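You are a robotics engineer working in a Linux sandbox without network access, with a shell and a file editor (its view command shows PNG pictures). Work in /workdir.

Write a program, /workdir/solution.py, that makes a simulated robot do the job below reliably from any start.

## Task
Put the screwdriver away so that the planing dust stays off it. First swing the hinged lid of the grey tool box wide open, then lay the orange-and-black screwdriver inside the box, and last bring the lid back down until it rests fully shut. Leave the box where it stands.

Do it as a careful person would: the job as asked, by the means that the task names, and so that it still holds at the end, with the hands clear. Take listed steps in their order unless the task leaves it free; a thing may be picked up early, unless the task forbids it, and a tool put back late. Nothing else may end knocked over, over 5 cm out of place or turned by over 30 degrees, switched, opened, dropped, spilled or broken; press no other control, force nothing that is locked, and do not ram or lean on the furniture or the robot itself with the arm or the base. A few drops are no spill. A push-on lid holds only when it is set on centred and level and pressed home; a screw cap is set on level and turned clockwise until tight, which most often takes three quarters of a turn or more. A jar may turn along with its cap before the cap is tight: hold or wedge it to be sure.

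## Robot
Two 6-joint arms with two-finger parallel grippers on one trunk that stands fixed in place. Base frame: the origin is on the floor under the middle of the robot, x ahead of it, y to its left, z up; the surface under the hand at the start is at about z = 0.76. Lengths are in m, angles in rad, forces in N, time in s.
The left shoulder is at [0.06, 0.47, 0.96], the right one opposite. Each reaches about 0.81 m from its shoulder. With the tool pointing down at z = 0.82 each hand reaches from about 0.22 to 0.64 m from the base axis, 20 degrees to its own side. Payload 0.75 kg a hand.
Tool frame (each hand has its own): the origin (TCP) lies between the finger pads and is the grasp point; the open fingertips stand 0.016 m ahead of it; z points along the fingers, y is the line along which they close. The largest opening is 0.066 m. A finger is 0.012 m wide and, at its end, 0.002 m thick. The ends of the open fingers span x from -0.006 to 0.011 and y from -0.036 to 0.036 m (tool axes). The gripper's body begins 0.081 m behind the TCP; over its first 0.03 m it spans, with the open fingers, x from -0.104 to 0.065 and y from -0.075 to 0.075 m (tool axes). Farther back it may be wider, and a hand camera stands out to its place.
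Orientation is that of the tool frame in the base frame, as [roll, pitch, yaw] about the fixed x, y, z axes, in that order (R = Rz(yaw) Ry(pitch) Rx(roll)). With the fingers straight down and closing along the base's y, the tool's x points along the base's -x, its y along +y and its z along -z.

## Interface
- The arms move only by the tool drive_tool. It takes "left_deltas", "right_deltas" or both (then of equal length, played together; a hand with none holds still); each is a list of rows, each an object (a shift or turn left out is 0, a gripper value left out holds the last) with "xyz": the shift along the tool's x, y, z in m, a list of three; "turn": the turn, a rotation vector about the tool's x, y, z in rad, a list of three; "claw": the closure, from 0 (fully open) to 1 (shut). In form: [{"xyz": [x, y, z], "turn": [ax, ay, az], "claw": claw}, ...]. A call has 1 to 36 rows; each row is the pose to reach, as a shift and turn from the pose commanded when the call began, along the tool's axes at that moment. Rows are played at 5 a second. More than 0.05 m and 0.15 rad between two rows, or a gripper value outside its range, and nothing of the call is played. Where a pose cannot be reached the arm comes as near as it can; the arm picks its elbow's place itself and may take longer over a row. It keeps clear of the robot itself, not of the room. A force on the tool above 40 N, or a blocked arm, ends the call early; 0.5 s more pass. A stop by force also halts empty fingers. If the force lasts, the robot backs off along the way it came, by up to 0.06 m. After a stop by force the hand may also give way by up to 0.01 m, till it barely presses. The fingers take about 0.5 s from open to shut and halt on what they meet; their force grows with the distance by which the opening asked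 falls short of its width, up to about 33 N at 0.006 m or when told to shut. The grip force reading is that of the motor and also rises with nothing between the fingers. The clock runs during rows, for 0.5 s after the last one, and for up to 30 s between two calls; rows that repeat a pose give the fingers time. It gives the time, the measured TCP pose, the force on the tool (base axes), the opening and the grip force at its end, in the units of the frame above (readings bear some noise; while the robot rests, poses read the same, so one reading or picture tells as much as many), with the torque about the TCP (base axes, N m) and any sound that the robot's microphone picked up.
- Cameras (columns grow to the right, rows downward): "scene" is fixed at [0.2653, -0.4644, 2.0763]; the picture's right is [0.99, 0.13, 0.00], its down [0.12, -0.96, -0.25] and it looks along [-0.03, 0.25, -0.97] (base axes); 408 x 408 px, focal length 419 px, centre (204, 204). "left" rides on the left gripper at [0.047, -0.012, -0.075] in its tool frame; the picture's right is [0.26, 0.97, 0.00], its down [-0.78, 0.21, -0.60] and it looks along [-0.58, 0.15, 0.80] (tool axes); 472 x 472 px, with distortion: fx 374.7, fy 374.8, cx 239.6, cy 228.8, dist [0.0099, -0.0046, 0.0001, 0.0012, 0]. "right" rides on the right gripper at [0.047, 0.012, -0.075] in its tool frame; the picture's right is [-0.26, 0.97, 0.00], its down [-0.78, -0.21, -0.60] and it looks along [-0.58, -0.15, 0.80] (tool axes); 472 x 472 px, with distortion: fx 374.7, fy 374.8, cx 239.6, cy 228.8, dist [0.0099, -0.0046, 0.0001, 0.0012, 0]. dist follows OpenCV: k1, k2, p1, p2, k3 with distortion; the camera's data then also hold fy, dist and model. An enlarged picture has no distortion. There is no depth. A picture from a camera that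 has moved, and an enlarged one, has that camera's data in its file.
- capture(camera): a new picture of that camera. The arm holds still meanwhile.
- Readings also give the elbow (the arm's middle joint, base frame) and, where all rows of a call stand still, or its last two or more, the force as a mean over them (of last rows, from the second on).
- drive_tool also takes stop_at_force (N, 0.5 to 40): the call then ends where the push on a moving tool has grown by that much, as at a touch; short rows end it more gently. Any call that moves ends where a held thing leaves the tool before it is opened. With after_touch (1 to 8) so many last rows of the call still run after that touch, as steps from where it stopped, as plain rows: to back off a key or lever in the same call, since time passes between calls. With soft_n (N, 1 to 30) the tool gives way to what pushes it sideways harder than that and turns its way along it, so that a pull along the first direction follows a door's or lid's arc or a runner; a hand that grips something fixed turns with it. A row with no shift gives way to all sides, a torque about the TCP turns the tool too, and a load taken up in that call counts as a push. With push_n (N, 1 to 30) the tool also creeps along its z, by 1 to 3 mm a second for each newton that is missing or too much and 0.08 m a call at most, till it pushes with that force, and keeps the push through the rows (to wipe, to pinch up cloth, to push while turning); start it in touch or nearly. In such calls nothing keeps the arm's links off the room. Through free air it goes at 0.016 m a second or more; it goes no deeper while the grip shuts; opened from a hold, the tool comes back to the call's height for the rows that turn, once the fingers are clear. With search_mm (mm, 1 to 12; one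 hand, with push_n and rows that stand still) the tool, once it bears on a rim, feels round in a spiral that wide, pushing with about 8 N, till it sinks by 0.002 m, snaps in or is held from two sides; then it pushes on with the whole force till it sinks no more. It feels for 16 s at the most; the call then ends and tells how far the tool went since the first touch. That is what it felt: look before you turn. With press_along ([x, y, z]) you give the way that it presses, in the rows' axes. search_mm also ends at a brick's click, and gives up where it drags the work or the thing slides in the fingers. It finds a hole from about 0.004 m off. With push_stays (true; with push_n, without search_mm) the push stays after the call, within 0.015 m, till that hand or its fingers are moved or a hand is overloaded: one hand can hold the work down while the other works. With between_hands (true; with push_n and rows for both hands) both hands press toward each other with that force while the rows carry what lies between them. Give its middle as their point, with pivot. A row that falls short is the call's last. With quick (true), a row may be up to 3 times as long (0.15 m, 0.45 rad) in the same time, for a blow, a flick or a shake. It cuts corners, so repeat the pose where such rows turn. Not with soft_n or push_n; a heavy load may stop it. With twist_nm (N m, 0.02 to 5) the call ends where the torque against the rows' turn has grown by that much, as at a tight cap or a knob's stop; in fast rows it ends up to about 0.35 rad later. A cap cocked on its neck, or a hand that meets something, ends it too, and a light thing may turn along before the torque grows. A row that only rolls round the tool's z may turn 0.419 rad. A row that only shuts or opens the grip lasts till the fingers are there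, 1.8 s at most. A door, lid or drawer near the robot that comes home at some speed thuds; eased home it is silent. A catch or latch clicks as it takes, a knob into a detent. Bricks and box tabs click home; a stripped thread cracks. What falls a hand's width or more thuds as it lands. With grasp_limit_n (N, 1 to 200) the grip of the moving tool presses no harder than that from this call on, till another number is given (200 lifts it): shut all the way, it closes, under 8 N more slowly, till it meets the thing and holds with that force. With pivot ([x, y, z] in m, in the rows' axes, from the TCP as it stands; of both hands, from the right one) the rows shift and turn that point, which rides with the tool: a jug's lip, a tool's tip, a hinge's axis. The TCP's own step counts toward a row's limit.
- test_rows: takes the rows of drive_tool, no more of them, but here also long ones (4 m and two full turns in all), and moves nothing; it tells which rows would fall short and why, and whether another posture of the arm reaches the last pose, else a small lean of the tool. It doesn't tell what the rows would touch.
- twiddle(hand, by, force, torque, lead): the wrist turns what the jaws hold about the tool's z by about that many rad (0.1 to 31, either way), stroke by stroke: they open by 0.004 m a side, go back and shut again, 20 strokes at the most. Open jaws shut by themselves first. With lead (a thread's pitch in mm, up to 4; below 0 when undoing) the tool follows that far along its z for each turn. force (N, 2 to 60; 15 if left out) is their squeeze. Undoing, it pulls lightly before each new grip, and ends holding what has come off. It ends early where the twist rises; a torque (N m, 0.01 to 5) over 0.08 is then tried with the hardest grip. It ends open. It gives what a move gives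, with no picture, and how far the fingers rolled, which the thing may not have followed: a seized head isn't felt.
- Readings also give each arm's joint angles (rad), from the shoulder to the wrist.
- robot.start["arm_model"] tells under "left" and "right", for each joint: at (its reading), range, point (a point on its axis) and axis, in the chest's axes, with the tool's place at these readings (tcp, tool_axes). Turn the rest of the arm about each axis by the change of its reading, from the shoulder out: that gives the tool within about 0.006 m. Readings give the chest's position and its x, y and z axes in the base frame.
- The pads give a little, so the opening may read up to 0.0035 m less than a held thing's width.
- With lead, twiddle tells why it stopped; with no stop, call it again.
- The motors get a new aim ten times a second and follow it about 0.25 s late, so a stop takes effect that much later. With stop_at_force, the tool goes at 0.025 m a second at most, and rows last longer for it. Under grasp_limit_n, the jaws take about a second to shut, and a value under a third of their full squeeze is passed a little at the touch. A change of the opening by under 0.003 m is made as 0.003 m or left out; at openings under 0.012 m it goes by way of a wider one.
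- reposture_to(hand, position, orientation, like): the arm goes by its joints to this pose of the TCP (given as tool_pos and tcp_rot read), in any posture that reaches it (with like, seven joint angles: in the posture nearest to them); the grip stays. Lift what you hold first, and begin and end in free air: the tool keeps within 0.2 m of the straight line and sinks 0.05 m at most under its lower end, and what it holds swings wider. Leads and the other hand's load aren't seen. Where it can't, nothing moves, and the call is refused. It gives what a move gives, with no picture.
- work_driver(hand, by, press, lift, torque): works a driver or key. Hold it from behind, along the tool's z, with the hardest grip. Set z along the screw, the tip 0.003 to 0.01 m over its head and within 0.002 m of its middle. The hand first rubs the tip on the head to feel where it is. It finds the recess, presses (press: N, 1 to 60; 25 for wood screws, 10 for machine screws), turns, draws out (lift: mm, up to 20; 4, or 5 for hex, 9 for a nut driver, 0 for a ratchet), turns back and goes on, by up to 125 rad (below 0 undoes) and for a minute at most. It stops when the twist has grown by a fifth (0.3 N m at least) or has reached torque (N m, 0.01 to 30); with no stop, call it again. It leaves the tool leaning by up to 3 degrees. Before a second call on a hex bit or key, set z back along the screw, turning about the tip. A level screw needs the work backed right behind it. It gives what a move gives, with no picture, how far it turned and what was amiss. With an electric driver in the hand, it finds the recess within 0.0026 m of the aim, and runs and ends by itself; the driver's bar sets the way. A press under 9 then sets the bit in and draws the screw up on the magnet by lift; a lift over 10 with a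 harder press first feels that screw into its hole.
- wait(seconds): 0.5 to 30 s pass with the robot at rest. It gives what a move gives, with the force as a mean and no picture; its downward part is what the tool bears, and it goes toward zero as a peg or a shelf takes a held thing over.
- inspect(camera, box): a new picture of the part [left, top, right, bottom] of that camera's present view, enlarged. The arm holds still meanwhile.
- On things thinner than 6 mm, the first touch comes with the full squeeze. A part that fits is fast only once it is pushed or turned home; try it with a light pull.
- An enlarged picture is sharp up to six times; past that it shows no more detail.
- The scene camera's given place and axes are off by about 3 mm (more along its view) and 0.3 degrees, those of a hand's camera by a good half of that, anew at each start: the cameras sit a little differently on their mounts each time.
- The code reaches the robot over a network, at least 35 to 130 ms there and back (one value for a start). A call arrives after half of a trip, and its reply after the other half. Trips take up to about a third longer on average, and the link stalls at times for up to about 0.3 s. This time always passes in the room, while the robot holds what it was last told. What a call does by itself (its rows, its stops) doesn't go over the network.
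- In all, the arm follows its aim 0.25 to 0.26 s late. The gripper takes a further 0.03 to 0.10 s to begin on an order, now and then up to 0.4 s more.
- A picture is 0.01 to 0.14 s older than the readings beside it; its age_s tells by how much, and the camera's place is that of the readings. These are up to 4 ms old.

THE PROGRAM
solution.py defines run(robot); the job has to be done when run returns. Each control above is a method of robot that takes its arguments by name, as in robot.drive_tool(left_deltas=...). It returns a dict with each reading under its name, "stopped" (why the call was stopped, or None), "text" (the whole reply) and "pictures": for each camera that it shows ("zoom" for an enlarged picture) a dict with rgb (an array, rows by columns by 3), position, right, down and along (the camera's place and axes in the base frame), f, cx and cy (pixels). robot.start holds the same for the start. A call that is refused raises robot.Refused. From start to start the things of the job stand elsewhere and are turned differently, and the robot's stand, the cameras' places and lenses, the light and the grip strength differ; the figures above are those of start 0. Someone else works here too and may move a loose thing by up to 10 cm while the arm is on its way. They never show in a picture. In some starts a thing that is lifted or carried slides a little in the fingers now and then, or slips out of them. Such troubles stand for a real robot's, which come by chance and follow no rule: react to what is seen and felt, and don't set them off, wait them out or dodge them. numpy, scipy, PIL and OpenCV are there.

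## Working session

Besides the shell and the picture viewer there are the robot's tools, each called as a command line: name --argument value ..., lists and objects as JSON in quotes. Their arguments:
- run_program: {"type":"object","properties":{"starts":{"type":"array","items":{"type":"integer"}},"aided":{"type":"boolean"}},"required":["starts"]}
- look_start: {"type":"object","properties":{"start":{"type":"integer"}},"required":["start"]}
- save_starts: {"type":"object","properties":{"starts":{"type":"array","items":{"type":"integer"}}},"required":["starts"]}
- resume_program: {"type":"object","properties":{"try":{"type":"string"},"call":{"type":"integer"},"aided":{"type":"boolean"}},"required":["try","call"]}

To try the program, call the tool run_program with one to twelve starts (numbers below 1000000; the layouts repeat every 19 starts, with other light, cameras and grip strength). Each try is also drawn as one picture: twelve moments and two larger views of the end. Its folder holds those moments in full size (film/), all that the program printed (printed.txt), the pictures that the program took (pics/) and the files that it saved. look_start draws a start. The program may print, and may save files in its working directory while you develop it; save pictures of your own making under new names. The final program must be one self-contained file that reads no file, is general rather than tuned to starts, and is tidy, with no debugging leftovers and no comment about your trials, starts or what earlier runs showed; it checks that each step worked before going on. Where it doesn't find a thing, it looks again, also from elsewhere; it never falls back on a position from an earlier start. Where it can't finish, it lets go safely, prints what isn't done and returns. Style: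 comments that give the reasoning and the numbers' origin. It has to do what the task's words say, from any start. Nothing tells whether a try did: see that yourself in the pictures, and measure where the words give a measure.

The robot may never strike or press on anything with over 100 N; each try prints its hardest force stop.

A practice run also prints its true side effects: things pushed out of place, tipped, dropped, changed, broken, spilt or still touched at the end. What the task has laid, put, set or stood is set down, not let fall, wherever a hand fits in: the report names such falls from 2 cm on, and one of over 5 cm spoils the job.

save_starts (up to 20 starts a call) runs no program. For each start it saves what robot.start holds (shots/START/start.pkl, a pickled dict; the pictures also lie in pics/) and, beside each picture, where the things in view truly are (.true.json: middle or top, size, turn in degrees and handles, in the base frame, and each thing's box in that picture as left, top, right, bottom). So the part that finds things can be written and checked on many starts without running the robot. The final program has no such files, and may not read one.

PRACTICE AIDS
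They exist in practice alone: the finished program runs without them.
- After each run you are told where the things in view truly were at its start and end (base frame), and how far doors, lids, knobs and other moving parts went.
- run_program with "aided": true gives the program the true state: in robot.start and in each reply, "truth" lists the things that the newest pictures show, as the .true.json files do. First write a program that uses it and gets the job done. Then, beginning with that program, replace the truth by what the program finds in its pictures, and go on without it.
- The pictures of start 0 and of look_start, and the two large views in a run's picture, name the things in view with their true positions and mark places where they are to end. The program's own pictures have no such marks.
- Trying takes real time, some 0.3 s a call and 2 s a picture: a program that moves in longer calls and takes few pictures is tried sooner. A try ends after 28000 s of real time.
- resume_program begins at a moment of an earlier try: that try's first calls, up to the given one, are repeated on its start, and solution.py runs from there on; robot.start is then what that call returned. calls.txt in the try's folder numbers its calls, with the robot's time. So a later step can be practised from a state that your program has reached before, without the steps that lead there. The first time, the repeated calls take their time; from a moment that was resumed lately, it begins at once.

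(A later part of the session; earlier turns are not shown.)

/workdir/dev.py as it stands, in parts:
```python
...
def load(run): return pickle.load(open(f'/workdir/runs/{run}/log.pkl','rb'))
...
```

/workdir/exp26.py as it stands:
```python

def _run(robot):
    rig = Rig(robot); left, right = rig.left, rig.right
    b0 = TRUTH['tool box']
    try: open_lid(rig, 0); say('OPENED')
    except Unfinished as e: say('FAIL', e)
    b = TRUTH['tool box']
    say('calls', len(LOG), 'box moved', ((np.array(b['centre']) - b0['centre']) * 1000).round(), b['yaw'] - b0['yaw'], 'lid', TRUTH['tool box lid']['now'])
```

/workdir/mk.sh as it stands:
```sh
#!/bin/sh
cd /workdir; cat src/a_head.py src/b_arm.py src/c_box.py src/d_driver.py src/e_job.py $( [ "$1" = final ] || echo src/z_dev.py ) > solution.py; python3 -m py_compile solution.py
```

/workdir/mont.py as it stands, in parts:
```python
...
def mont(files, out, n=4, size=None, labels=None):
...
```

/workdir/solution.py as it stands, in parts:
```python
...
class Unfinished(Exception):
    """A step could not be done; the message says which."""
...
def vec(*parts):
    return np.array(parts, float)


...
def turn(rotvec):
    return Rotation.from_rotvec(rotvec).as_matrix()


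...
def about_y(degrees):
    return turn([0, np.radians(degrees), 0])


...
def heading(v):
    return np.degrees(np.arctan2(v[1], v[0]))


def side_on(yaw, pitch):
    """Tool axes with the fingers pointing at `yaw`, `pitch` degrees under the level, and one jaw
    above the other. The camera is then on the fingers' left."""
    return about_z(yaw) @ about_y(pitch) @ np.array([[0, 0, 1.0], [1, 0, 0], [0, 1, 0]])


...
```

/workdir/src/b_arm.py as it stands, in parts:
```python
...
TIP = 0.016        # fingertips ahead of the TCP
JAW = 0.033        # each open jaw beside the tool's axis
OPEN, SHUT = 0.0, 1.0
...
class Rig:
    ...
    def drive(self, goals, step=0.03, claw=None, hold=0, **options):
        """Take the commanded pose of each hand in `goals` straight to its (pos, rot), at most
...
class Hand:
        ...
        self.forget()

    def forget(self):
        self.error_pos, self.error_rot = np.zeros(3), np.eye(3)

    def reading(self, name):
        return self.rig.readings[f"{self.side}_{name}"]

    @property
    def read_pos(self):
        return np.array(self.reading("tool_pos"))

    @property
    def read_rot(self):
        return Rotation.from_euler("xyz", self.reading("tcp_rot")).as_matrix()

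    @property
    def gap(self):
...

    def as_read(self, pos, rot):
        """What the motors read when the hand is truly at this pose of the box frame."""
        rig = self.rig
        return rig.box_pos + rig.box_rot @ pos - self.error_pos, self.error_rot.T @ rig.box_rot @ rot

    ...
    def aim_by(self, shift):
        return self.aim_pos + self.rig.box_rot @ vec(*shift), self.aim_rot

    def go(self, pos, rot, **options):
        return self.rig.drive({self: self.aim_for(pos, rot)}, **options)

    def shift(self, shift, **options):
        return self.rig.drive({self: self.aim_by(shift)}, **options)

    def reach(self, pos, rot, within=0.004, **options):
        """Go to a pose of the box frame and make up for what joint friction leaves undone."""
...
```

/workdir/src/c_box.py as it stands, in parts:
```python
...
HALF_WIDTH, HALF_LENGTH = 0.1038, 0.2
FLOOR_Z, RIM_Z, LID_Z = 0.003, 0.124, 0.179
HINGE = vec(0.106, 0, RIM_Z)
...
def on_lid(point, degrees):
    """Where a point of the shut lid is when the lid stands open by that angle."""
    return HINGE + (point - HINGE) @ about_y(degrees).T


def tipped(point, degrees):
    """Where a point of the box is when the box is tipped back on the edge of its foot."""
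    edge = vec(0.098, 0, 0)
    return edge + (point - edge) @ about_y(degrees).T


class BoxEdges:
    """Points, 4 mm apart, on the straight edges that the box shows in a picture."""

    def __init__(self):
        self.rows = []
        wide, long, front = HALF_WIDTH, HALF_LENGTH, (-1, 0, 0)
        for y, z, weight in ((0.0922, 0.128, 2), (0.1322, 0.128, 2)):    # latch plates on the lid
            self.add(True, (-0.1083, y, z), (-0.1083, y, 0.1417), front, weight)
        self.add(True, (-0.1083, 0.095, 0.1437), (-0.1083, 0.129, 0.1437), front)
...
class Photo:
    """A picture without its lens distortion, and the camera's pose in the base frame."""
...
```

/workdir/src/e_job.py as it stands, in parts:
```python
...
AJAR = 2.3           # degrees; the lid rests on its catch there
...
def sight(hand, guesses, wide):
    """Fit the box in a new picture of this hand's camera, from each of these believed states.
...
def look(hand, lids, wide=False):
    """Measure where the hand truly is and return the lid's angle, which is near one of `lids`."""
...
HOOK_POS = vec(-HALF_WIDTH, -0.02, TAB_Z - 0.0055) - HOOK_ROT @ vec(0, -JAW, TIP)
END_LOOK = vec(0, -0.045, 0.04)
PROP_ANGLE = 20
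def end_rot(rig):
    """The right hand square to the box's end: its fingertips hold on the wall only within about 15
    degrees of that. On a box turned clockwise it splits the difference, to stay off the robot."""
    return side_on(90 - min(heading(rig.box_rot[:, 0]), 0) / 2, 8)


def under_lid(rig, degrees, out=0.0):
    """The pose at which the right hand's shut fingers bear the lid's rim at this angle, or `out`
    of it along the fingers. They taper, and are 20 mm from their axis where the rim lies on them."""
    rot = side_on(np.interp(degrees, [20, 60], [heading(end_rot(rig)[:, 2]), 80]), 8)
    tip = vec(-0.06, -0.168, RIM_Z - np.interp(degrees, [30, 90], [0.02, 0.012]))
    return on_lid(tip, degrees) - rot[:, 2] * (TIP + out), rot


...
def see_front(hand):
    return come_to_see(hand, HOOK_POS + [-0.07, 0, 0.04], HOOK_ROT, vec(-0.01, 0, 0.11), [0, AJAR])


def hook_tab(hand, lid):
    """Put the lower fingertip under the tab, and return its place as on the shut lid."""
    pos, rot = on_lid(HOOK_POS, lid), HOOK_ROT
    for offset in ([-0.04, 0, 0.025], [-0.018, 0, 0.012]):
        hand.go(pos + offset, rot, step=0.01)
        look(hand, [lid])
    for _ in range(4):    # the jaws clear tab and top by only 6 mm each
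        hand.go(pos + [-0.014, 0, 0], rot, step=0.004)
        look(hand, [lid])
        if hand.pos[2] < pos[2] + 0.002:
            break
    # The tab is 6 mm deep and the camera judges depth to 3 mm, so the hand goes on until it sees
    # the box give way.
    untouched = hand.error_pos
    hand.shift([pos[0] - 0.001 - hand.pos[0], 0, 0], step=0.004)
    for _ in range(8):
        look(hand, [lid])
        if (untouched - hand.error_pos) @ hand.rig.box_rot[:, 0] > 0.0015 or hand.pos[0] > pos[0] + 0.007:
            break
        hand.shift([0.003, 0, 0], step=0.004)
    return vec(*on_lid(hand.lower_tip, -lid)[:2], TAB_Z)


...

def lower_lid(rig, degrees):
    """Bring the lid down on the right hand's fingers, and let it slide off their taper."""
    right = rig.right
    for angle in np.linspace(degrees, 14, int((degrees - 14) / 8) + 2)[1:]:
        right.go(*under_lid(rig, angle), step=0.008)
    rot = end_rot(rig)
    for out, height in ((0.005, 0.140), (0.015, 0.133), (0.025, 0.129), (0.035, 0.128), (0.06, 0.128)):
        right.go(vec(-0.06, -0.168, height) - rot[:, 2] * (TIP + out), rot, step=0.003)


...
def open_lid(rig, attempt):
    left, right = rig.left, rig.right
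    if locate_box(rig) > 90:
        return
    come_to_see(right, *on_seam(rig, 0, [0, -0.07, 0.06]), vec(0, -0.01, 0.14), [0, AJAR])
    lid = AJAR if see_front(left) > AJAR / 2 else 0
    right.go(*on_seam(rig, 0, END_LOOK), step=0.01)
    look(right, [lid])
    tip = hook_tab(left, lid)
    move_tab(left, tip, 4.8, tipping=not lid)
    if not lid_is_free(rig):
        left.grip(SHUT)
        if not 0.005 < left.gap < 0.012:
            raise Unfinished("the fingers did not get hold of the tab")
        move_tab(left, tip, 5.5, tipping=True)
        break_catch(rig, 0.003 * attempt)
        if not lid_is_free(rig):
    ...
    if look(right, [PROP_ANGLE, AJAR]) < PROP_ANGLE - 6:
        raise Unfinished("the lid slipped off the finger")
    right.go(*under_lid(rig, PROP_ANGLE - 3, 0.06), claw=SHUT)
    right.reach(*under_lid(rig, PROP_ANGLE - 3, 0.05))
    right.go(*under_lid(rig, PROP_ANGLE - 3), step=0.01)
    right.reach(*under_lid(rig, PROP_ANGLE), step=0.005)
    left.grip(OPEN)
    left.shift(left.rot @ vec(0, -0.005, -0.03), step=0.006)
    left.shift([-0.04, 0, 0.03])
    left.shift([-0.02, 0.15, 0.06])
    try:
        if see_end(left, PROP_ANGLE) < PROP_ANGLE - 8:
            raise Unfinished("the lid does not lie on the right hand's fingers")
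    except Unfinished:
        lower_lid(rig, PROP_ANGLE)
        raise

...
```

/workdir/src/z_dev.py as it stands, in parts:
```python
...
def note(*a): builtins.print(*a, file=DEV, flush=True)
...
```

```bash
cd /workdir && sed -n '/^25 /,/swing_to/p' runs/042_start2/dev.txt | cut -c1-220; ls runs/042_start13/pics | head -40; cat mont.py
```

```text
25 open_lid l [-104  -18  178] p6 lag [-1 -6 36] F [  1 -15 -11] g7.9 | box [0.365, 0.057] -86 t15 lid 0.1
26 move_tab l [-104  -23  172] p12 lag [ 5 -2 30] F [-4 -5 -8] g7.7 | box [0.369, 0.055] -85 t12 lid 0.0
27 move_tab l [-103  -22  171] p12 lag [ 6  1 18] F [ -3 -11  -1] g7.7 | box [0.37, 0.056] -85 t12 lid 0.0
28 move_tab l [-102  -19  167] p11 lag [4 1 9] F [-2 -1  1] g7.7 | box [0.373, 0.059] -85 t11 lid 0.0
29 move_tab l [-106  -17  154] p9 lag [ 4 -2 10] F [-2 10  1] g7.7 | box [0.375, 0.061] -85 t7 lid 0.0
30 break_catch r [ -57 -230  169] p32 lag [2 2 4] F [-10  -5   2] g0.0 | box [0.375, 0.061] -85 t7 lid 0.0
31 break_catch r [ -58 -219  159] p32 lag [1 6 5] F [ -9 -13   4] g0.0 | box [0.375, 0.061] -85 t6 lid 0.0
32 break_catch l [-103  -14  152] p10 lag [ 4 -5 12] F [-4  5  0] g7.9 r [ -55 -217  158] p32 lag [-2  9  6] F [ -9 -14   3] g0.0 | box [0.379, 0.064] -85 t6 lid 0.0
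33 break_catch l [-102  -13  151] p10 lag [ 3 -5 13] F [-4  2  0] g7.9 r [ -55 -215  155] p32 lag [-1  9  5] F [ -6 -14   4] g0.0 | box [0.38, 0.065] -85 t6 lid 0.0
34 break_catch l [-101  -12  151] p10 lag [ 3 -7 15] F [-3  5  0] g7.9 r [ -55 -214  154] p32 lag [-2  7  3] F [ -8 -13   6] g0.0 | box [0.381, 0.066] -85 t6 lid 0.1
35 break_catch l [-100  -11  150] p10 lag [ 2 -8 18] F [-4  3  0] g7.7 r [ -55 -213  153] p32 lag [-2  7  1] F [ -5 -12   8] g0.0 | box [0.383, 0.067] -86 t5 lid 0.1
36 break_catch l [-98  -9 149] p10 lag [ 1 -9 21] F [-2  6 -2] g7.9 r [ -54 -211  152] p32 lag [-3  6 -1] F [ -6 -13  10] g0.0 | box [0.385, 0.068] -86 t5 lid 0.1
37 break_catch l [-97  -9 148] p10 lag [  1 -10  24] F [-3  5 -4] g7.9 r [ -53 -211  151] p32 lag [-4  6 -3] F [ -6 -12  12] g0.0 | box [0.386, 0.069] -86 t5 lid 0.1
38 break_catch l [-96  -7 147] p10 lag [  0 -11  28] F [-1  5 -7] g7.9 r [ -53 -210  150] p31 lag [-4  5 -5] F [ -6 -13  14] g0.0 | box [0.388, 0.07] -86 t4 lid 0.2
39 break_catch l [-94  -6 147] p10 lag [ -1 -13  32] F [ -2   2 -10] g7.9 r [ -53 -209  148] p31 lag [-4  5 -6] F [ -2 -12  14] g0.0 | box [0.39, 0.071] -87 t4 lid 0.2
40 break_catch l [-96 -11 155] p9 lag [ 1 -8 28] F [-2  2 -4] g7.9 r [ -57 -204  138] p32 lag [1 1 1] F [ 0 -2  6] g0.0 | box [0.392, 0.065] -87 t0 lid 6.5
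41 break_catch r [ -57 -207  137] p32 lag [ 1 -2  6] F [5 5 0] g0.0 | box [0.392, 0.065] -87 t0 lid 6.8
42 break_catch r [ -57 -243  142] p33 lag [ 0 -1 12] F [10  6 -8] g0.0 | box [0.392, 0.064] -87 t0 lid 7.2
43 break_catch r [ -75 -258  176] p31 lag [ 2 -1  8] F [11  5 -7] g65.8 | box [0.392, 0.064] -87 t0 lid 7.3
   .. 44 sight score 64 share 0.72 [-2.6 -6.1 -5.9] [ 0.6 -0.2  3. ] lid 7.8 (7.4)
45 move_tab l [-114  -19  167] p7 lag [-4 -7 27] F [ 3  4 -4] g7.7 | box [0.373, 0.054] -88 t0 lid 10.0
46 move_tab l [-116  -20  178] p9 lag [-5 -7 28] F [ 4 -4 -6] g7.7 | box [0.368, 0.053] -88 t0 lid 12.8
47 move_tab l [-117  -21  190] p13 lag [-1 -5 29] F [  2  -5 -12] g7.7 | box [0.365, 0.052] -88 t0 lid 15.9
48 move_tab l [-113  -21  202] p16 lag [ 1 -2 29] F [ -1  -4 -12] g7.7 | box [0.365, 0.052] -88 t0 lid 19.3
49 move_tab l [-111  -21  209] p19 lag [ 4 -1 26] F [ -2  -6 -10] g7.7 | box [0.365, 0.053] -88 t0 lid 21.2
   .. 50 sight score 67 share 0.74 [ 1.3  4.4 -4.4] [-0.2 -2.1  0.4] lid 20.7 (21.2)
51 open_lid r [ -61 -242  169] p8 lag [ 4 -1  3] F [-8 -1  6] g0.0 | box [0.365, 0.053] -88 t0 lid 21.3
52 open_lid r [ -57 -235  162] p8 lag [2 1 3] F [-8 -3  6] g0.0 | box [0.365, 0.053] -88 t0 lid 21.3
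53 open_lid r [ -60 -187  156] p7 lag [3 4 3] F [-9 -6  6] g0.0 | box [0.365, 0.053] -88 t0 lid 21.4
54 open_lid r [ -56 -183  154] p9 lag [ 3  3 13] F [-3 -3 -7] g0.0 | box [0.365, 0.053] -88 t0 lid 21.5
55 open_lid r [ -57 -183  157] p9 lag [ 3  2 21] F [ -1  -1 -15] g0.0 | box [0.365, 0.053] -88 t0 lid 21.6
56 open_lid r [ -57 -183  159] p9 lag [ 4  1 26] F [  7   4 -19] g0.0 | box [0.365, 0.053] -88 t0 lid 22.6
57 open_lid r [ -56 -184  164] p8 lag [ 3  1 26] F [ 11   5 -18] g0.0 | box [0.365, 0.053] -88 t0 lid 23.4
58 open_lid l [-107  -20  218] p19 lag [ 1 -1 18] F [ 2  1 -5] g65.6 | box [0.365, 0.053] -88 t0 lid 25.6
59 open_lid l [-135  -20  223] p19 lag [-1 -1 18] F [ 2  2 -6] g65.6 | box [0.365, 0.053] -88 t0 lid 25.7
60 open_lid l [-175  -22  248] p19 lag [-2  1 23] F [ 2 -1 -9] g65.6 | box [0.365, 0.053] -88 t0 lid 25.8
61 open_lid l [-197  124  323] p19 lag [0 5 8] F [ -2 -14  -1] g65.6 | box [0.365, 0.053] -88 t0 lid 25.9
62 swing_to l [-85 341 307] p12 lag [ -82 -210   21] F [10  6 -1] g65.6 | box [0.365, 0.053] -88 t0 lid 26.1
000_left.json
000_left.png
000_right.json
000_right.png
000_scene.json
000_scene.png
001_scene.json
001_scene.png
005_right.json
005_right.png
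009_left.json
009_left.png
012_right.json
012_right.png
014_left.json
014_left.png
016_left.json
016_left.png
018_left.json
018_left.png
021_left.json
021_left.png
023_left.json
023_left.png
025_left.json
025_left.png
027_left.json
027_left.png
037_right.json
037_right.png
045_right.json
045_right.png
import sys
from PIL import Image, ImageDraw
def mont(files, out, n=4, size=None, labels=None):
    ims=[Image.open(f).convert('RGB') if isinstance(f,str) else f for f in files]
    if size: ims=[im.resize((size,int(size*im.height/im.width)),Image.LANCZOS) for im in ims]
    w=max(i.width for i in ims); h=max(i.height for i in ims)
    W=Image.new('RGB',(w*min(n,len(ims)),h*((len(ims)+n-1)//n)))
    for j,im in enumerate(ims):
        im=im.copy()
        lab = labels[j] if labels else (files[j].replace('runs/','').replace('pics/','') if isinstance(files[j],str) else '')
        ImageDraw.Draw(im).text((3,3),lab,fill=(255,255,0))
        W.paste(im,((j%n)*w,(j//n)*h))
    W.save(out)
if __name__=='__main__':
    mont(sys.argv[4:], sys.argv[1], int(sys.argv[2]), int(sys.argv[3]) or None)
```

```bash
cd /workdir && cat > t2.py <<'EOF'
from dev import *
ims=[];labs=[]
for run,idx in (('042_start2',(9,24,44)),('042_start13',(9,31)),('042_start0',(28,))):
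    L=load(run)
    for i in idx:
        p=Photo(L[i][2]['pictures']['right']); ims.append(Image.fromarray((255*(p.rgb/255.)**.6).astype('uint8'))); labs.append(f'{run} {i}')
mont(ims,'view/a.png',3,None,labs)
EOF
python3 t2.py
```

```text
(no output)
```

View /workdir/view/a.png

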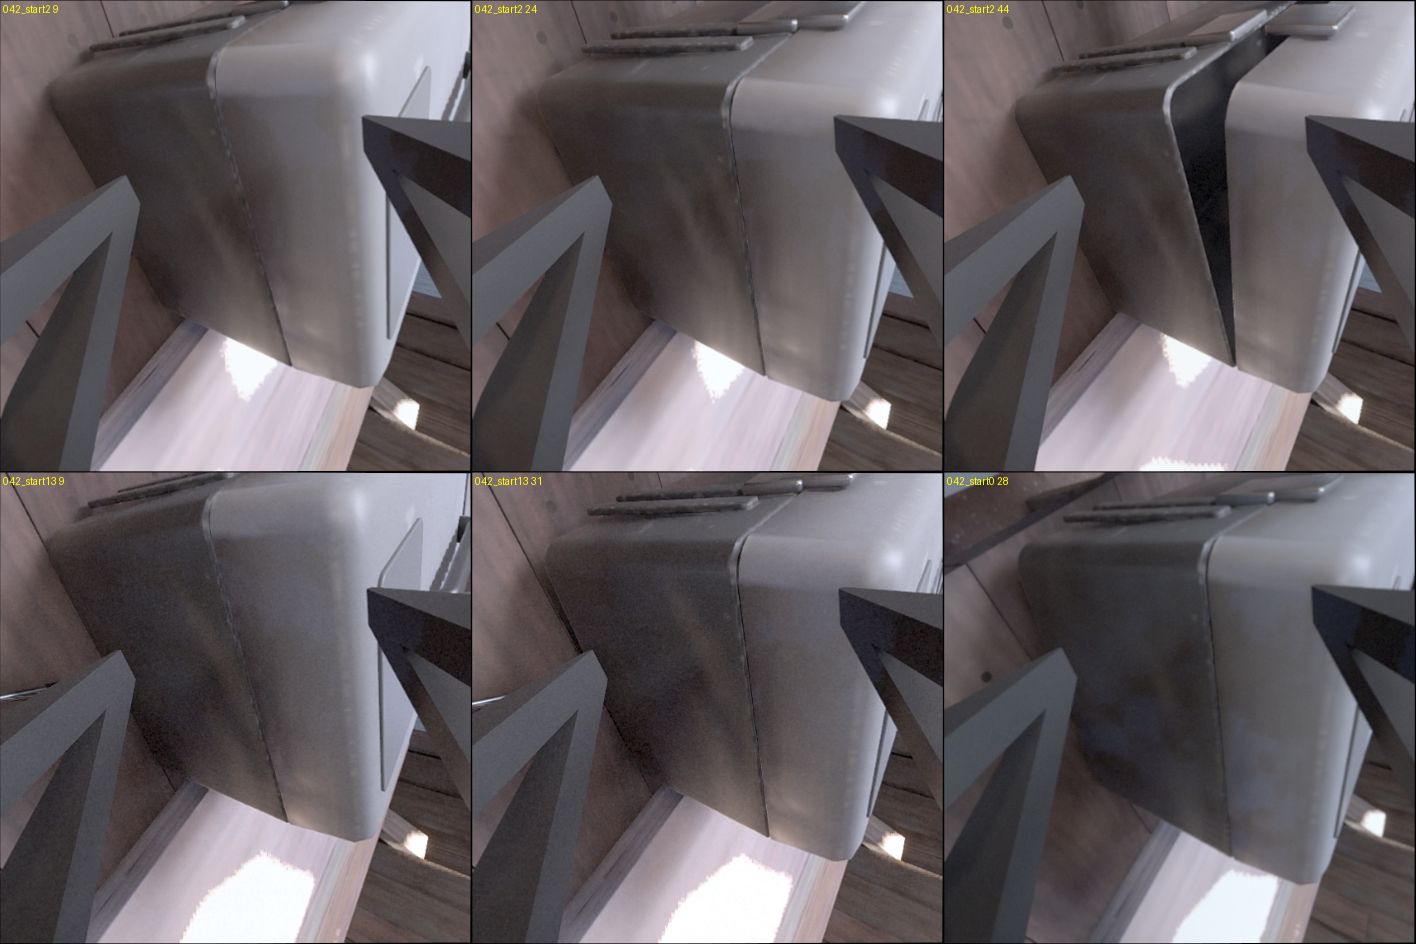

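```bash
cd /workdir
python3 - <<'EOF'
s=open('src/e_job.py').read()
a=s.index("def hook_tab("); b=s.index("def lower_lid(")
new='''class Hook:
    """The left hand's lower fingertip under the tab. The jaws stay open, so the camera keeps its
    view; a pinch would have to slant, and then works itself off the tab."""

    def __init__(self, hand, lid):
        self.hand = hand
        pos = on_lid(HOOK_TIP - [0, 0, 0.005], lid) - HOOK_ROT @ LOWER_TIP
        for offset in ([-0.04, 0, 0.025], [-0.018, 0, 0.012]):
            hand.go(pos + offset, HOOK_ROT, step=0.01)
            look(hand, [lid])
        for _ in range(4):    # the jaws clear tab and top by only 6 mm each
            hand.go(pos + [-0.014, 0, 0], HOOK_ROT, step=0.004)
            look(hand, [lid])
            if hand.pos[2] < pos[2] + 0.002:
                break
        # The tab is 6 mm deep and the camera judges depth to 3 mm, so the hand goes on until it
        # sees the box give way.
        hand.shift([pos[0] - 0.002 - hand.pos[0], 0, 0], step=0.004)
        look(hand, [lid])
        untouched = hand.error_pos
        for _ in range(8):
            hand.shift([0.0025, 0, 0], step=0.004)
            look(hand, [lid])
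            if (untouched - hand.error_pos) @ hand.rig.box_rot[:, 0] > 0.0012 or hand.pos[0] > pos[0] + 0.006:
                break
        self.seat = np.r_[on_lid(self.tip, -lid)[:2], HOOK_TIP[2]]

    @property
    def tip(self):
        return self.hand.pos + self.hand.rot @ LOWER_TIP

    @property
    def risen(self):
        """By how many degrees the tab has come up, be it with the lid alone or with the whole box."""
        return np.degrees(np.arcsin((self.tip[2] - self.seat[2]) / (HINGE[0] - self.seat[0])))

    def watch(self):
        """The lid's angle on the body, and how far the fingertip has crept out of its seat."""
        hand, guesses = self.hand, []
        for lid in (0, max(self.risen, AJAR)):
            spin = np.radians([0, lid - self.risen, 0])
            guesses.append(np.r_[on_lid(self.seat, lid) - turn(spin) @ hand.rot @ LOWER_TIP - hand.pos, spin, lid])
        state = sight(hand, guesses, False)
        if state is None:
            state = sight(hand, guesses, True)
        if state is None:
            raise Unfinished("the left camera lost the tool box")
        creep = self.seat - on_lid(hand.pos + state[:3] + turn(state[3:6]) @ hand.rot @ LOWER_TIP, -state[6])
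        if creep[2] < -0.005:
            raise Unfinished("the tab slipped off the finger")
        return state[6], max(creep[0], 0)

    def lift(self, degrees):
        """The arm sticks and then starts, so it is asked for little at a time. Returns the lid's
        angle."""
        inward = 0
        for _ in range(16):
            goal = on_lid(self.seat, min(self.risen + 3, degrees + 0.5)) + [inward, 0, 0]
            self.hand.go(goal - HOOK_ROT @ LOWER_TIP, HOOK_ROT, step=0.004)
            if self.risen > 1:
                lid, creep = self.watch()
                inward += creep
                if self.risen > degrees - 0.5:
                    return lid
        raise Unfinished("the tab did not come up")


def on_seam(rig, degrees, offset):
    """The right hand's pose with its fingertips next to the seam, near the front of the box's end,
    when the box is tipped back by this angle."""
    rot = about_y(degrees) @ side_on(heading(end_rot(rig)[:, 2]), 32)
    return on_lid(vec(-0.07, -HALF_LENGTH, RIM_Z) + offset, degrees) - rot[:, 2] * TIP, rot


def break_catch(rig, hook, harder):
    """A catch of over 7 N lets the box tip rather than open. The right fingertips then slide down
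    its end, catch on the body's rim in the seam and push the body back onto the table. The left
    hand only holds still, so the friction in its joints works for it."""
    left, right = rig.left, rig.right
    tilt, lid = hook.risen, 0
    right.go(*on_seam(rig, tilt, [0, -0.015, 0.02]), step=0.006, claw=SHUT)
    right.go(*on_seam(rig, tilt, [0, -0.002, 0.01]), step=0.004)
    right.shift([0, 0.006 + harder, 0], step=0.003)
    for _ in range(18):
        lid, creep = hook.watch()
        if lid > AJAR + 0.5 or (right.pos + TIP * right.rot[:, 2])[2] < RIM_Z - 0.005:
            break
        sunk = np.clip(tilt - hook.risen, 0, 2)
        if not rig.drive({right: right.aim_by([0, 0.0005, -0.003]),
                          left: left.aim_by([creep, 0, 0.002 * sunk])}, step=0.003):
            break
    right.shift([0, -0.005, max(right.read_pos[2] - right.aim_pos[2], 0) + 0.004], step=0.004)
    right.shift([0, -0.035, 0.01], step=0.006)
    right.go(*on_seam(rig, 0, END_LOOK), claw=OPEN)
    if hook.watch()[0] < AJAR + 0.5:
        raise Unfinished("the lid's catch did not give")


'''
s=s[:a]+new+s[b:]
a=s.index("    tip = hook_tab(left, lid)"); b=s.index("    left.shift([-0.04, 0, 0.03])")
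new='''    hook = Hook(left, lid)
    if hook.lift(4.5) < AJAR + 0.5:
        break_catch(rig, hook, 0.003 * attempt)
    lid = hook.lift(9)
    lid = look(right, [lid], wide=True)
    if lid < 6:
        raise Unfinished("the lid did not come up")
    # The fingers go into the middle of the gap, and deeper as they take the lid up.
    rot = end_rot(rig)
    mouth = on_lid(vec(-0.06, -HALF_LENGTH, RIM_Z), lid / 2) - rot[:, 2] * TIP
    right.go(mouth + [0, -0.025, 0.012], rot, claw=SHUT)
    right.reach(mouth + [0, -0.012, 0.002], rot, step=0.006)
    right.go(mouth + [0, 0.016, 0], rot, step=0.006)
    right.go(*under_lid(rig, lid + 3, 0.005), step=0.005)
    left.shift([-0.03, 0, 0], step=0.008)
    right.reach(*under_lid(rig, PROP_ANGLE), step=0.008)
'''
s=s[:a]+new+s[b:]
a=s.index("TAB_Z = "); b=s.index("END_LOOK =")
s=s[:a]+'''HOOK_TIP = vec(-HALF_WIDTH, -0.02, 0.125)    # under the tab, toward the right hand
HOOK_ROT = side_on(0, 6)    # any flatter, and the gripper meets the robot's platform
LOWER_TIP = vec(0, -JAW, TIP)
FRONT_LOOK = vec(-0.185, -0.02, 0.193)
'''+s[b:]
s=s.replace("HOOK_POS + [-0.07, 0, 0.04]","FRONT_LOOK")
open('src/e_job.py','w').write(s)
s=open('src/c_box.py').read()
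a=s.index("def tipped("); b=s.index("class BoxEdges")
open('src/c_box.py','w').write(s[:a]+s[b:])
s=open('src/b_arm.py').read()
a=s.index("    @property\n    def lower_tip"); b=s.index("    def as_read")
open('src/b_arm.py','w').write(s[:a]+s[b:])
EOF
cat >> src/z_dev.py <<'EOF'
_watch = Hook.watch
def _w(self):
    out = _watch(self); note('      watch risen %.1f lid %.1f creep %.1f' % (self.risen, out[0], out[1] * 1000)); return out
Hook.watch = _w
EOF
./mk.sh; cat exp26.py >> solution.py
```

```text
(no output)
```

run_program --starts '[2,13,0]' --aided true

```text
start 2: the program ran to its end; ended at 98 s after 81 calls; force stops 0; side effects: none; picture: runs/043_start2/film.png
truly, at the start (base frame, m): tool box lid middle [0.363, 0.057, 0.927], turned to -0.0 degrees (shut 0.0, open 105.0); cross screwdriver middle [0.422, -0.384, 0.775], turned -98.0 degrees; tool box middle [0.364, 0.057, 0.821], turned -86.0 degrees
truly, at the end (base frame, m): tool box lid middle [0.538, 0.094, 0.977], turned to 105.0 degrees (shut 0.0, open 105.0); cross screwdriver middle [0.422, -0.384, 0.775], turned -98.0 degrees; tool box middle [0.364, 0.083, 0.822], turned -86.0 degrees; taped cord splice middle [0.651, -0.448, 0.767], turned 138.0 degrees
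truly, parts that move: tool box lid turns from 0 (shut) to 105 (open) degrees: -0 at the start, -0 to 105 on the way, 105 at the end
OPENED
calls 81 box moved [ 0. 26.  1.] 0.0 lid 105.0

start 13: the program ran to its end; ended at 57 s after 59 calls; force stops 0; side effects: tool box lid is still touched; picture: runs/043_start13/film.png
truly, at the start (base frame, m): tool box lid middle [0.372, 0.025, 0.927], turned to -0.0 degrees (shut 0.0, open 105.0); cross screwdriver middle [0.307, -0.29, 0.775], turned 64.0 degrees; tool box middle [0.373, 0.025, 0.821], turned -90.0 degrees
truly, at the end (base frame, m): tool box lid middle [0.378, 0.03, 0.938], turned to 0.1 degrees (shut 0.0, open 105.0); cross screwdriver middle [0.307, -0.29, 0.775], turned 64.0 degrees; tool box middle [0.366, 0.03, 0.833], turned -89.0 degrees; taped cord splice middle [0.651, -0.398, 0.767], turned 138.0 degrees
truly, parts that move: tool box lid turns from 0 (shut) to 105 (open) degrees: -0 at the start, -0 to 0.1 on the way, 0.1 at the end
FAIL the lid's catch did not give
calls 59 box moved [-7.  5. 12.] 1.0 lid 0.1

start 0: the program ran to its end; ended at 98 s after 79 calls; force stops 0; side effects: none; picture: runs/043_start0/film.png
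truly, at the start (base frame, m): tool box lid middle [0.334, 0.026, 0.927], turned to -0.0 degrees (shut 0.0, open 105.0); cross screwdriver middle [0.409, -0.5, 0.775], turned -123.0 degrees; tool box middle [0.335, 0.026, 0.821], turned -100.0 degrees
truly, at the end (base frame, m): tool box lid middle [0.512, 0.02, 0.977], turned to 105.0 degrees (shut 0.0, open 105.0); cross screwdriver middle [0.409, -0.5, 0.775], turned -123.0 degrees; tool box middle [0.34, 0.049, 0.822], turned -100.0 degrees; taped cord splice middle [0.651, -0.398, 0.767], turned 138.0 degrees
truly, parts that move: tool box lid turns from 0 (shut) to 105 (open) degrees: -0 at the start, -0 to 105 on the way, 105 at the end
OPENED
calls 79 box moved [ 5. 23.  1.] 0.0 lid 105.0
```

```bash
cd /workdir && for s in 2 13 0; do echo == $s; sed -n '/ lift l/,/swing_to/p' runs/043_start$s/dev.txt | grep -v "sight" | cut -c1-200; done
```

```text
== 2
20 lift l [-120  -20  150] p6 lag [ 5 -1 18] F [-4 -9 -6] g66.0 | box [0.364, 0.057] -86 t0 lid -0.0
21 lift l [-119  -19  157] p7 lag [ 4 -1 23] F [ -3 -15 -11] g66.0 | box [0.364, 0.057] -86 t0 lid -0.0
22 lift l [-118  -19  158] p7 lag [ 3 -1 32] F [ -2 -19 -18] g66.0 | box [0.365, 0.057] -86 t0 lid 0.0
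23 lift l [-116  -17  165] p6 lag [ 0 -3 37] F [  1 -13 -20] g66.0 | box [0.366, 0.059] -86 t2 lid 0.1
      watch risen 1.5 lid 0.0 creep 0.0
25 lift l [-116  -17  175] p6 lag [-2 -5 38] F [  4 -16 -21] g66.0 | box [0.363, 0.058] -86 t5 lid 0.1
      watch risen 4.1 lid -0.0 creep 0.0
27 break_catch r [ -67 -230  165] p32 lag [1 2 4] F [-10  -4   2] g0.0 | box [0.362, 0.058] -86 t5 lid 0.1
28 break_catch r [ -70 -215  156] p32 lag [3 2 3] F [-8 -8  4] g0.0 | box [0.362, 0.058] -86 t5 lid 0.1
29 break_catch r [ -68 -213  154] p32 lag [1 6 5] F [ -9 -13   4] g0.0 | box [0.361, 0.059] -87 t6 lid 0.1
      watch risen 5.0 lid -0.0 creep 0.0
31 break_catch l [-117  -17  178] p6 lag [-1 -6 35] F [  0 -11 -17] g66.0 r [ -67 -213  153] p32 lag [0 6 3] F [ -3 -10   4] g0.0 | box [0.361, 0.06] -87 t6 lid 0.1
      watch risen 5.0 lid 0.0 creep 0.0
33 break_catch l [-117  -17  178] p6 lag [-1 -6 34] F [  0 -11 -16] g66.0 r [ -66 -212  150] p32 lag [-1  6  3] F [ -2 -10   6] g0.0 | box [0.36, 0.062] -87 t6 lid 0.0
      watch risen 5.1 lid 0.0 creep 0.0
35 break_catch l [-117  -17  178] p6 lag [-1 -6 35] F [  1 -10 -18] g66.0 r [ -67 -210  149] p32 lag [0 5 1] F [-2 -7  8] g0.0 | box [0.36, 0.062] -87 t6 lid 0.1
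      watch risen 5.1 lid 0.0 creep 0.0
37 break_catch l [-117  -16  178] p6 lag [-1 -7 35] F [  0  -8 -17] g66.0 r [ -66 -210  148] p32 lag [-1  4 -1] F [-5 -9 11] g0.0 | box [0.36, 0.063] -87 t5 lid 0.1
      watch risen 5.0 lid 0.0 creep 0.0
39 break_catch l [-117  -15  177] p6 lag [-1 -8 36] F [  0  -7 -19] g66.0 r [ -65 -209  147] p31 lag [-2  4 -3] F [-4 -9 11] g0.0 | box [0.36, 0.065] -87 t5 lid 0.1
      watch risen 4.8 lid 0.0 creep 0.0
41 break_catch l [-117  -14  176] p6 lag [-1 -8 36] F [  1  -5 -19] g66.0 r [ -65 -208  146] p31 lag [-2  3 -5] F [ -4 -10  14] g0.0 | box [0.36, 0.066] -86 t5 lid 0.2
      watch risen 4.6 lid 0.0 creep 0.0
43 break_catch l [-117  -13  176] p7 lag [-1 -9 37] F [ -1  -6 -16] g66.0 r [ -64 -207  144] p31 lag [-3  3 -6] F [-2 -8 10] g0.0 | box [0.361, 0.068] -86 t4 lid 0.6
      watch risen 4.4 lid 0.0 creep 0.0
45 break_catch l [-119  -18  184] p5 lag [ 1 -4 28] F [ -1  -4 -12] g66.0 r [ -68 -205  134] p32 lag [1 1 1] F [ 0 -1  5] g0.0 | box [0.364, 0.066] -85 t0 lid 7.0
      watch risen 6.7 lid 7.0 creep 0.0
47 break_catch r [ -68 -206  134] p32 lag [ 1 -2  5] F [7 8 0] g0.0 | box [0.364, 0.066] -85 t0 lid 7.2
48 break_catch r [ -68 -243  137] p32 lag [ 2 -1 12] F [10  7 -9] g0.0 | box [0.364, 0.066] -85 t0 lid 7.4
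49 break_catch r [ -68 -258  172] p32 lag [ 0 -1 12] F [11  6 -6] g65.8 | box [0.364, 0.066] -85 t0 lid 7.5
      watch risen 7.2 lid 7.5 creep 0.0
51 lift l [-118  -20  194] p6 lag [ 1 -3 28] F [  0  -1 -12] g66.0 | box [0.364, 0.066] -85 t0 lid 9.6
      watch risen 9.3 lid 9.6 creep 0.0
54 open_lid r [ -62 -243  160] p8 lag [2 2 4] F [-7 -3  6] g0.0 | box [0.364, 0.066] -85 t0 lid 9.9
55 open_lid r [ -60 -228  143] p8 lag [3 2 4] F [-8 -4  6] g0.0 | box [0.364, 0.066] -85 t0 lid 10.0
56 open_lid r [ -60 -201  138] p8 lag [3 3 5] F [-9 -8  5] g0.0 | box [0.364, 0.067] -85 t0 lid 10.2
57 open_lid r [ -60 -190  138] p8 lag [ 3  4 11] F [-7 -9  1] g0.0 | box [0.364, 0.075] -86 t0 lid 10.5
58 open_lid l [-144  -22  203] p6 lag [-2 -1 19] F [ 2  3 -6] g66.0 | box [0.364, 0.075] -86 t0 lid 10.5
59 open_lid r [ -56 -185  152] p9 lag [ 2  4 23] F [ -2  -6 -14] g0.0 | box [0.365, 0.079] -86 t0 lid 15.6
60 open_lid r [ -55 -183  165] p8 lag [ 1  4 22] F [  1  -4 -14] g0.0 | box [0.364, 0.081] -86 t0 lid 20.0
61 open_lid l [-186  -22  229] p5 lag [-1 -1 22] F [ 0 -1 -9] g66.0 | box [0.364, 0.081] -86 t0 lid 20.1
62 open_lid l [-206  123  302] p5 lag [-1  4 10] F [ -2 -13  -2] g66.0 | box [0.364, 0.082] -86 t0 lid 20.3
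63 swing_to l [-84 341 306] p12 lag [ -92 -214    2] F [10  2 -1] g66.0 | box [0.364, 0.082] -86 t0 lid 20.7
== 13
24 lift l [-117  -20  154] p6 lag [ 7  0 17] F [-4  6 -4] g66.0 | box [0.375, 0.025] -90 t0 lid -0.0
25 lift l [-116  -20  154] p6 lag [ 6  0 27] F [-4 -1 -9] g66.0 | box [0.376, 0.025] -90 t0 lid -0.0
26 lift l [-115  -19  157] p6 lag [ 4 -1 35] F [ -2 -14 -17] g66.0 | box [0.377, 0.025] -90 t0 lid 0.0
27 lift l [-112  -18  161] p7 lag [-1 -2 42] F [  1 -13 -20] g66.0 | box [0.378, 0.026] -90 t1 lid 0.1
28 lift l [-114  -17  172] p6 lag [-4 -4 42] F [  4 -17 -20] g66.0 | box [0.374, 0.026] -91 t4 lid 0.1
      watch risen 3.4 lid 0.0 creep 0.0
30 lift l [-116  -19  176] p6 lag [-4 -5 43] F [  3  -8 -20] g66.0 | box [0.371, 0.025] -90 t5 lid 0.1
      watch risen 4.6 lid 0.0 creep 0.0
32 break_catch r [ -70 -230  166] p32 lag [4 2 3] F [-10  -6   3] g0.0 | box [0.369, 0.024] -90 t5 lid 0.1
33 break_catch r [ -68 -216  156] p32 lag [4 2 3] F [-8 -5  3] g0.0 | box [0.369, 0.024] -90 t5 lid 0.1
34 break_catch r [ -66 -212  155] p32 lag [2 4 4] F [-11 -13   3] g0.0 | box [0.368, 0.024] -90 t6 lid 0.1
      watch risen 5.2 lid 0.0 creep 0.0
36 break_catch l [-118  -19  179] p6 lag [-3 -5 41] F [  1  -6 -18] g66.0 r [ -66 -211  153] p32 lag [2 4 3] F [ -9 -11   4] g0.0 | box [0.368, 0.025] -90 t6 lid 0.1
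      watch risen 5.3 lid -0.0 creep 0.0
38 break_catch l [-118  -19  180] p6 lag [-3 -5 40] F [  1  -6 -18] g66.0 r [ -65 -210  151] p32 lag [1 4 2] F [-3 -8  6] g0.0 | box [0.368, 0.026] -90 t6 lid 0.1
      watch risen 5.5 lid 0.0 creep 0.0
40 break_catch l [-118  -19  180] p6 lag [-3 -5 40] F [  2  -6 -18] g66.0 r [ -65 -209  149] p32 lag [1 3 1] F [-5 -8  8] g0.0 | box [0.368, 0.027] -90 t6 lid 0.1
      watch risen 5.5 lid 0.0 creep 0.0
42 break_catch l [-118  -18  178] p6 lag [-3 -6 41] F [  0  -5 -18] g66.0 r [ -64 -208  148] p31 lag [ 0  3 -1] F [-4 -9 12] g0.0 | box [0.368, 0.028] -90 t6 lid 0.1
      watch risen 5.1 lid 0.0 creep 0.0
44 break_catch l [-118  -17  178] p6 lag [-3 -7 42] F [  0  -4 -19] g66.1 r [ -63 -207  148] p31 lag [-1  2 -4] F [-3 -9 13] g0.0 | box [0.368, 0.03] -90 t5 lid 0.1
      watch risen 5.0 lid 0.0 creep 0.0
46 break_catch l [-118  -17  177] p7 lag [-3 -7 43] F [  2  -7 -17] g66.1 r [ -62 -207  146] p31 lag [-2  2 -5] F [-4 -6  6] g0.0 | box [0.368, 0.031] -90 t5 lid 0.1
      watch risen 4.7 lid 0.0 creep 0.0
48 break_catch l [-117  -18  179] p6 lag [-3 -6 40] F [  2  -3 -16] g66.0 r [ -64 -207  137] p32 lag [0 3 1] F [ 3 -5  6] g0.0 | box [0.368, 0.03] -89 t6 lid 0.1
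      watch risen 5.4 lid -0.0 creep 0.0
50 break_catch l [-117  -18  180] p6 lag [-3 -6 40] F [  1  -2 -16] g66.0 r [ -64 -206  134] p32 lag [-1  3  1] F [ 2 -6  5] g0.0 | box [0.368, 0.031] -89 t6 lid 0.1
      watch risen 5.5 lid -0.0 creep 0.0
52 break_catch l [-118  -18  180] p6 lag [-3 -6 39] F [  1  -4 -15] g66.0 r [ -63 -206  130] p32 lag [-1  3  2] F [ 3 -7  6] g0.0 | box [0.367, 0.031] -89 t6 lid 0.1
      watch risen 5.6 lid 0.0 creep 0.0
54 break_catch l [-118  -18  181] p6 lag [-3 -6 39] F [  0  -4 -16] g66.0 r [ -63 -205  127] p32 lag [-1  3  2] F [ 1 -4  5] g0.0 | box [0.367, 0.031] -89 t6 lid 0.1
      watch risen 5.7 lid -0.0 creep 0.0
56 break_catch r [ -64 -208  126] p32 lag [0 0 7] F [ 8  6 -3] g0.0 | box [0.367, 0.031] -89 t6 lid 0.1
57 break_catch r [ -64 -242  133] p32 lag [ 0 -1 10] F [11  6 -9] g0.0 | box [0.367, 0.03] -89 t7 lid 0.1
58 break_catch r [ -69 -257  176] p32 lag [-1 -2  6] F [11  5 -6] g65.7 | box [0.366, 0.03] -89 t7 lid 0.1
      watch risen 6.3 lid 0.0 creep 0.0
FAIL the lid's catch did not give
calls 59 box moved [-7.  5. 12.] 1.0 lid 0.1
== 0
24 lift l [-118  -22  154] p6 lag [ 5 -2 17] F [-4  8 -5] g66.0 | box [0.336, 0.025] -99 t0 lid -0.0
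25 lift l [-117  -21  157] p6 lag [ 4 -3 26] F [ -4  -5 -14] g66.0 | box [0.337, 0.026] -99 t0 lid 0.0
26 lift l [-115  -19  161] p7 lag [ 1 -5 33] F [ -2 -11 -19] g66.0 | box [0.339, 0.026] -100 t1 lid 0.1
27 lift l [-115  -20  168] p6 lag [-2 -7 37] F [  3   2 -20] g66.0 | box [0.337, 0.027] -100 t3 lid 0.1
      watch risen 2.2 lid 2.2 creep 0.0
29 lift l [-116  -23  179] p6 lag [-4 -6 36] F [  0  -7 -20] g66.0 | box [0.332, 0.025] -99 t6 lid 0.1
      watch risen 5.2 lid -0.0 creep 0.0
31 break_catch r [ -67 -230  167] p32 lag [4 3 4] F [-7 -8  2] g0.0 | box [0.331, 0.025] -99 t6 lid 0.1
32 break_catch r [ -66 -216  159] p32 lag [4 3 4] F [ -7 -12   3] g0.0 | box [0.33, 0.025] -99 t6 lid 0.1
33 break_catch r [ -66 -212  157] p32 lag [4 5 5] F [ -7 -14   4] g0.0 | box [0.331, 0.029] -99 t6 lid 0.1
      watch risen 5.7 lid -0.0 creep 0.0
35 break_catch l [-116  -23  180] p6 lag [-3 -5 34] F [  0  -4 -18] g66.0 r [ -65 -211  155] p32 lag [3 5 4] F [ -7 -14   5] g0.0 | box [0.331, 0.03] -99 t6 lid 0.1
      watch risen 5.7 lid -0.0 creep 0.0
37 break_catch l [-116  -23  181] p6 lag [-3 -5 34] F [  0  -5 -18] g66.0 r [ -65 -209  152] p32 lag [3 4 4] F [-7 -8  6] g0.0 | box [0.331, 0.031] -99 t7 lid 0.1
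      watch risen 5.8 lid 0.0 creep 0.0
39 break_catch l [-116  -22  180] p6 lag [-3 -6 35] F [  1  -4 -18] g66.0 r [ -64 -208  151] p31 lag [2 3 2] F [ -6 -13  10] g0.0 | box [0.332, 0.033] -99 t6 lid 0.2
      watch risen 5.6 lid 0.0 creep 0.0
41 break_catch l [-119  -27  189] p5 lag [ 0 -2 26] F [ -2  -1 -11] g66.0 r [ -65 -207  147] p32 lag [3 2 3] F [-6 -7  4] g0.0 | box [0.337, 0.031] -98 t0 lid 8.3
      watch risen 8.0 lid 8.3 creep 1.8
43 break_catch r [ -65 -209  146] p32 lag [2 0 9] F [ 6  7 -6] g0.0 | box [0.337, 0.031] -98 t0 lid 8.4
44 break_catch r [ -63 -244  158] p32 lag [0 0 6] F [ 9  8 -8] g0.0 | box [0.337, 0.031] -98 t0 lid 8.6
45 break_catch r [ -67 -259  173] p32 lag [-2  1  6] F [11  4 -5] g65.9 | box [0.337, 0.031] -98 t0 lid 8.7
      watch risen 8.4 lid 8.4 creep 3.3
47 lift l [-118  -26  197] p5 lag [ 3  2 22] F [ -2 -12 -12] g66.0 | box [0.337, 0.031] -98 t0 lid 10.5
      watch risen 10.2 lid 11.9 creep 2.4
50 open_lid r [ -62 -242  157] p8 lag [3 1 2] F [-7 -2  7] g0.0 | box [0.337, 0.031] -98 t0 lid 10.7
51 open_lid r [ -56 -227  142] p8 lag [1 1 4] F [-6 -4  8] g0.0 | box [0.337, 0.031] -98 t0 lid 10.8
52 open_lid r [ -59 -202  143] p8 lag [2 3 2] F [-6 -7  6] g0.0 | box [0.337, 0.031] -98 t0 lid 10.9
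53 open_lid r [ -59 -190  142] p8 lag [3 4 6] F [ -5 -10  -1] g0.0 | box [0.339, 0.04] -99 t0 lid 10.9
54 open_lid l [-142  -24  202] p5 lag [-3  1 17] F [ -1 -14  -7] g66.0 | box [0.339, 0.04] -99 t0 lid 10.8
55 open_lid r [ -56 -184  154] p9 lag [ 4  4 17] F [ -4  -5 -17] g0.0 | box [0.341, 0.045] -99 t0 lid 15.3
56 open_lid r [ -54 -183  162] p8 lag [ 3  4 19] F [  0  -4 -15] g0.0 | box [0.341, 0.046] -99 t0 lid 18.2
57 open_lid l [-183  -23  228] p5 lag [-2 -1 21] F [ 3  2 -8] g66.0 | box [0.341, 0.046] -99 t0 lid 18.5
58 open_lid l [-205  121  305] p5 lag [1 4 4] F [ -2 -12  -3] g66.0 | box [0.341, 0.047] -99 t0 lid 18.7
59 swing_to l [-86 339 309] p12 lag [-144 -175   -4] F [2 0 6] g66.0 | box [0.341, 0.047] -99 t0 lid 19.1
```

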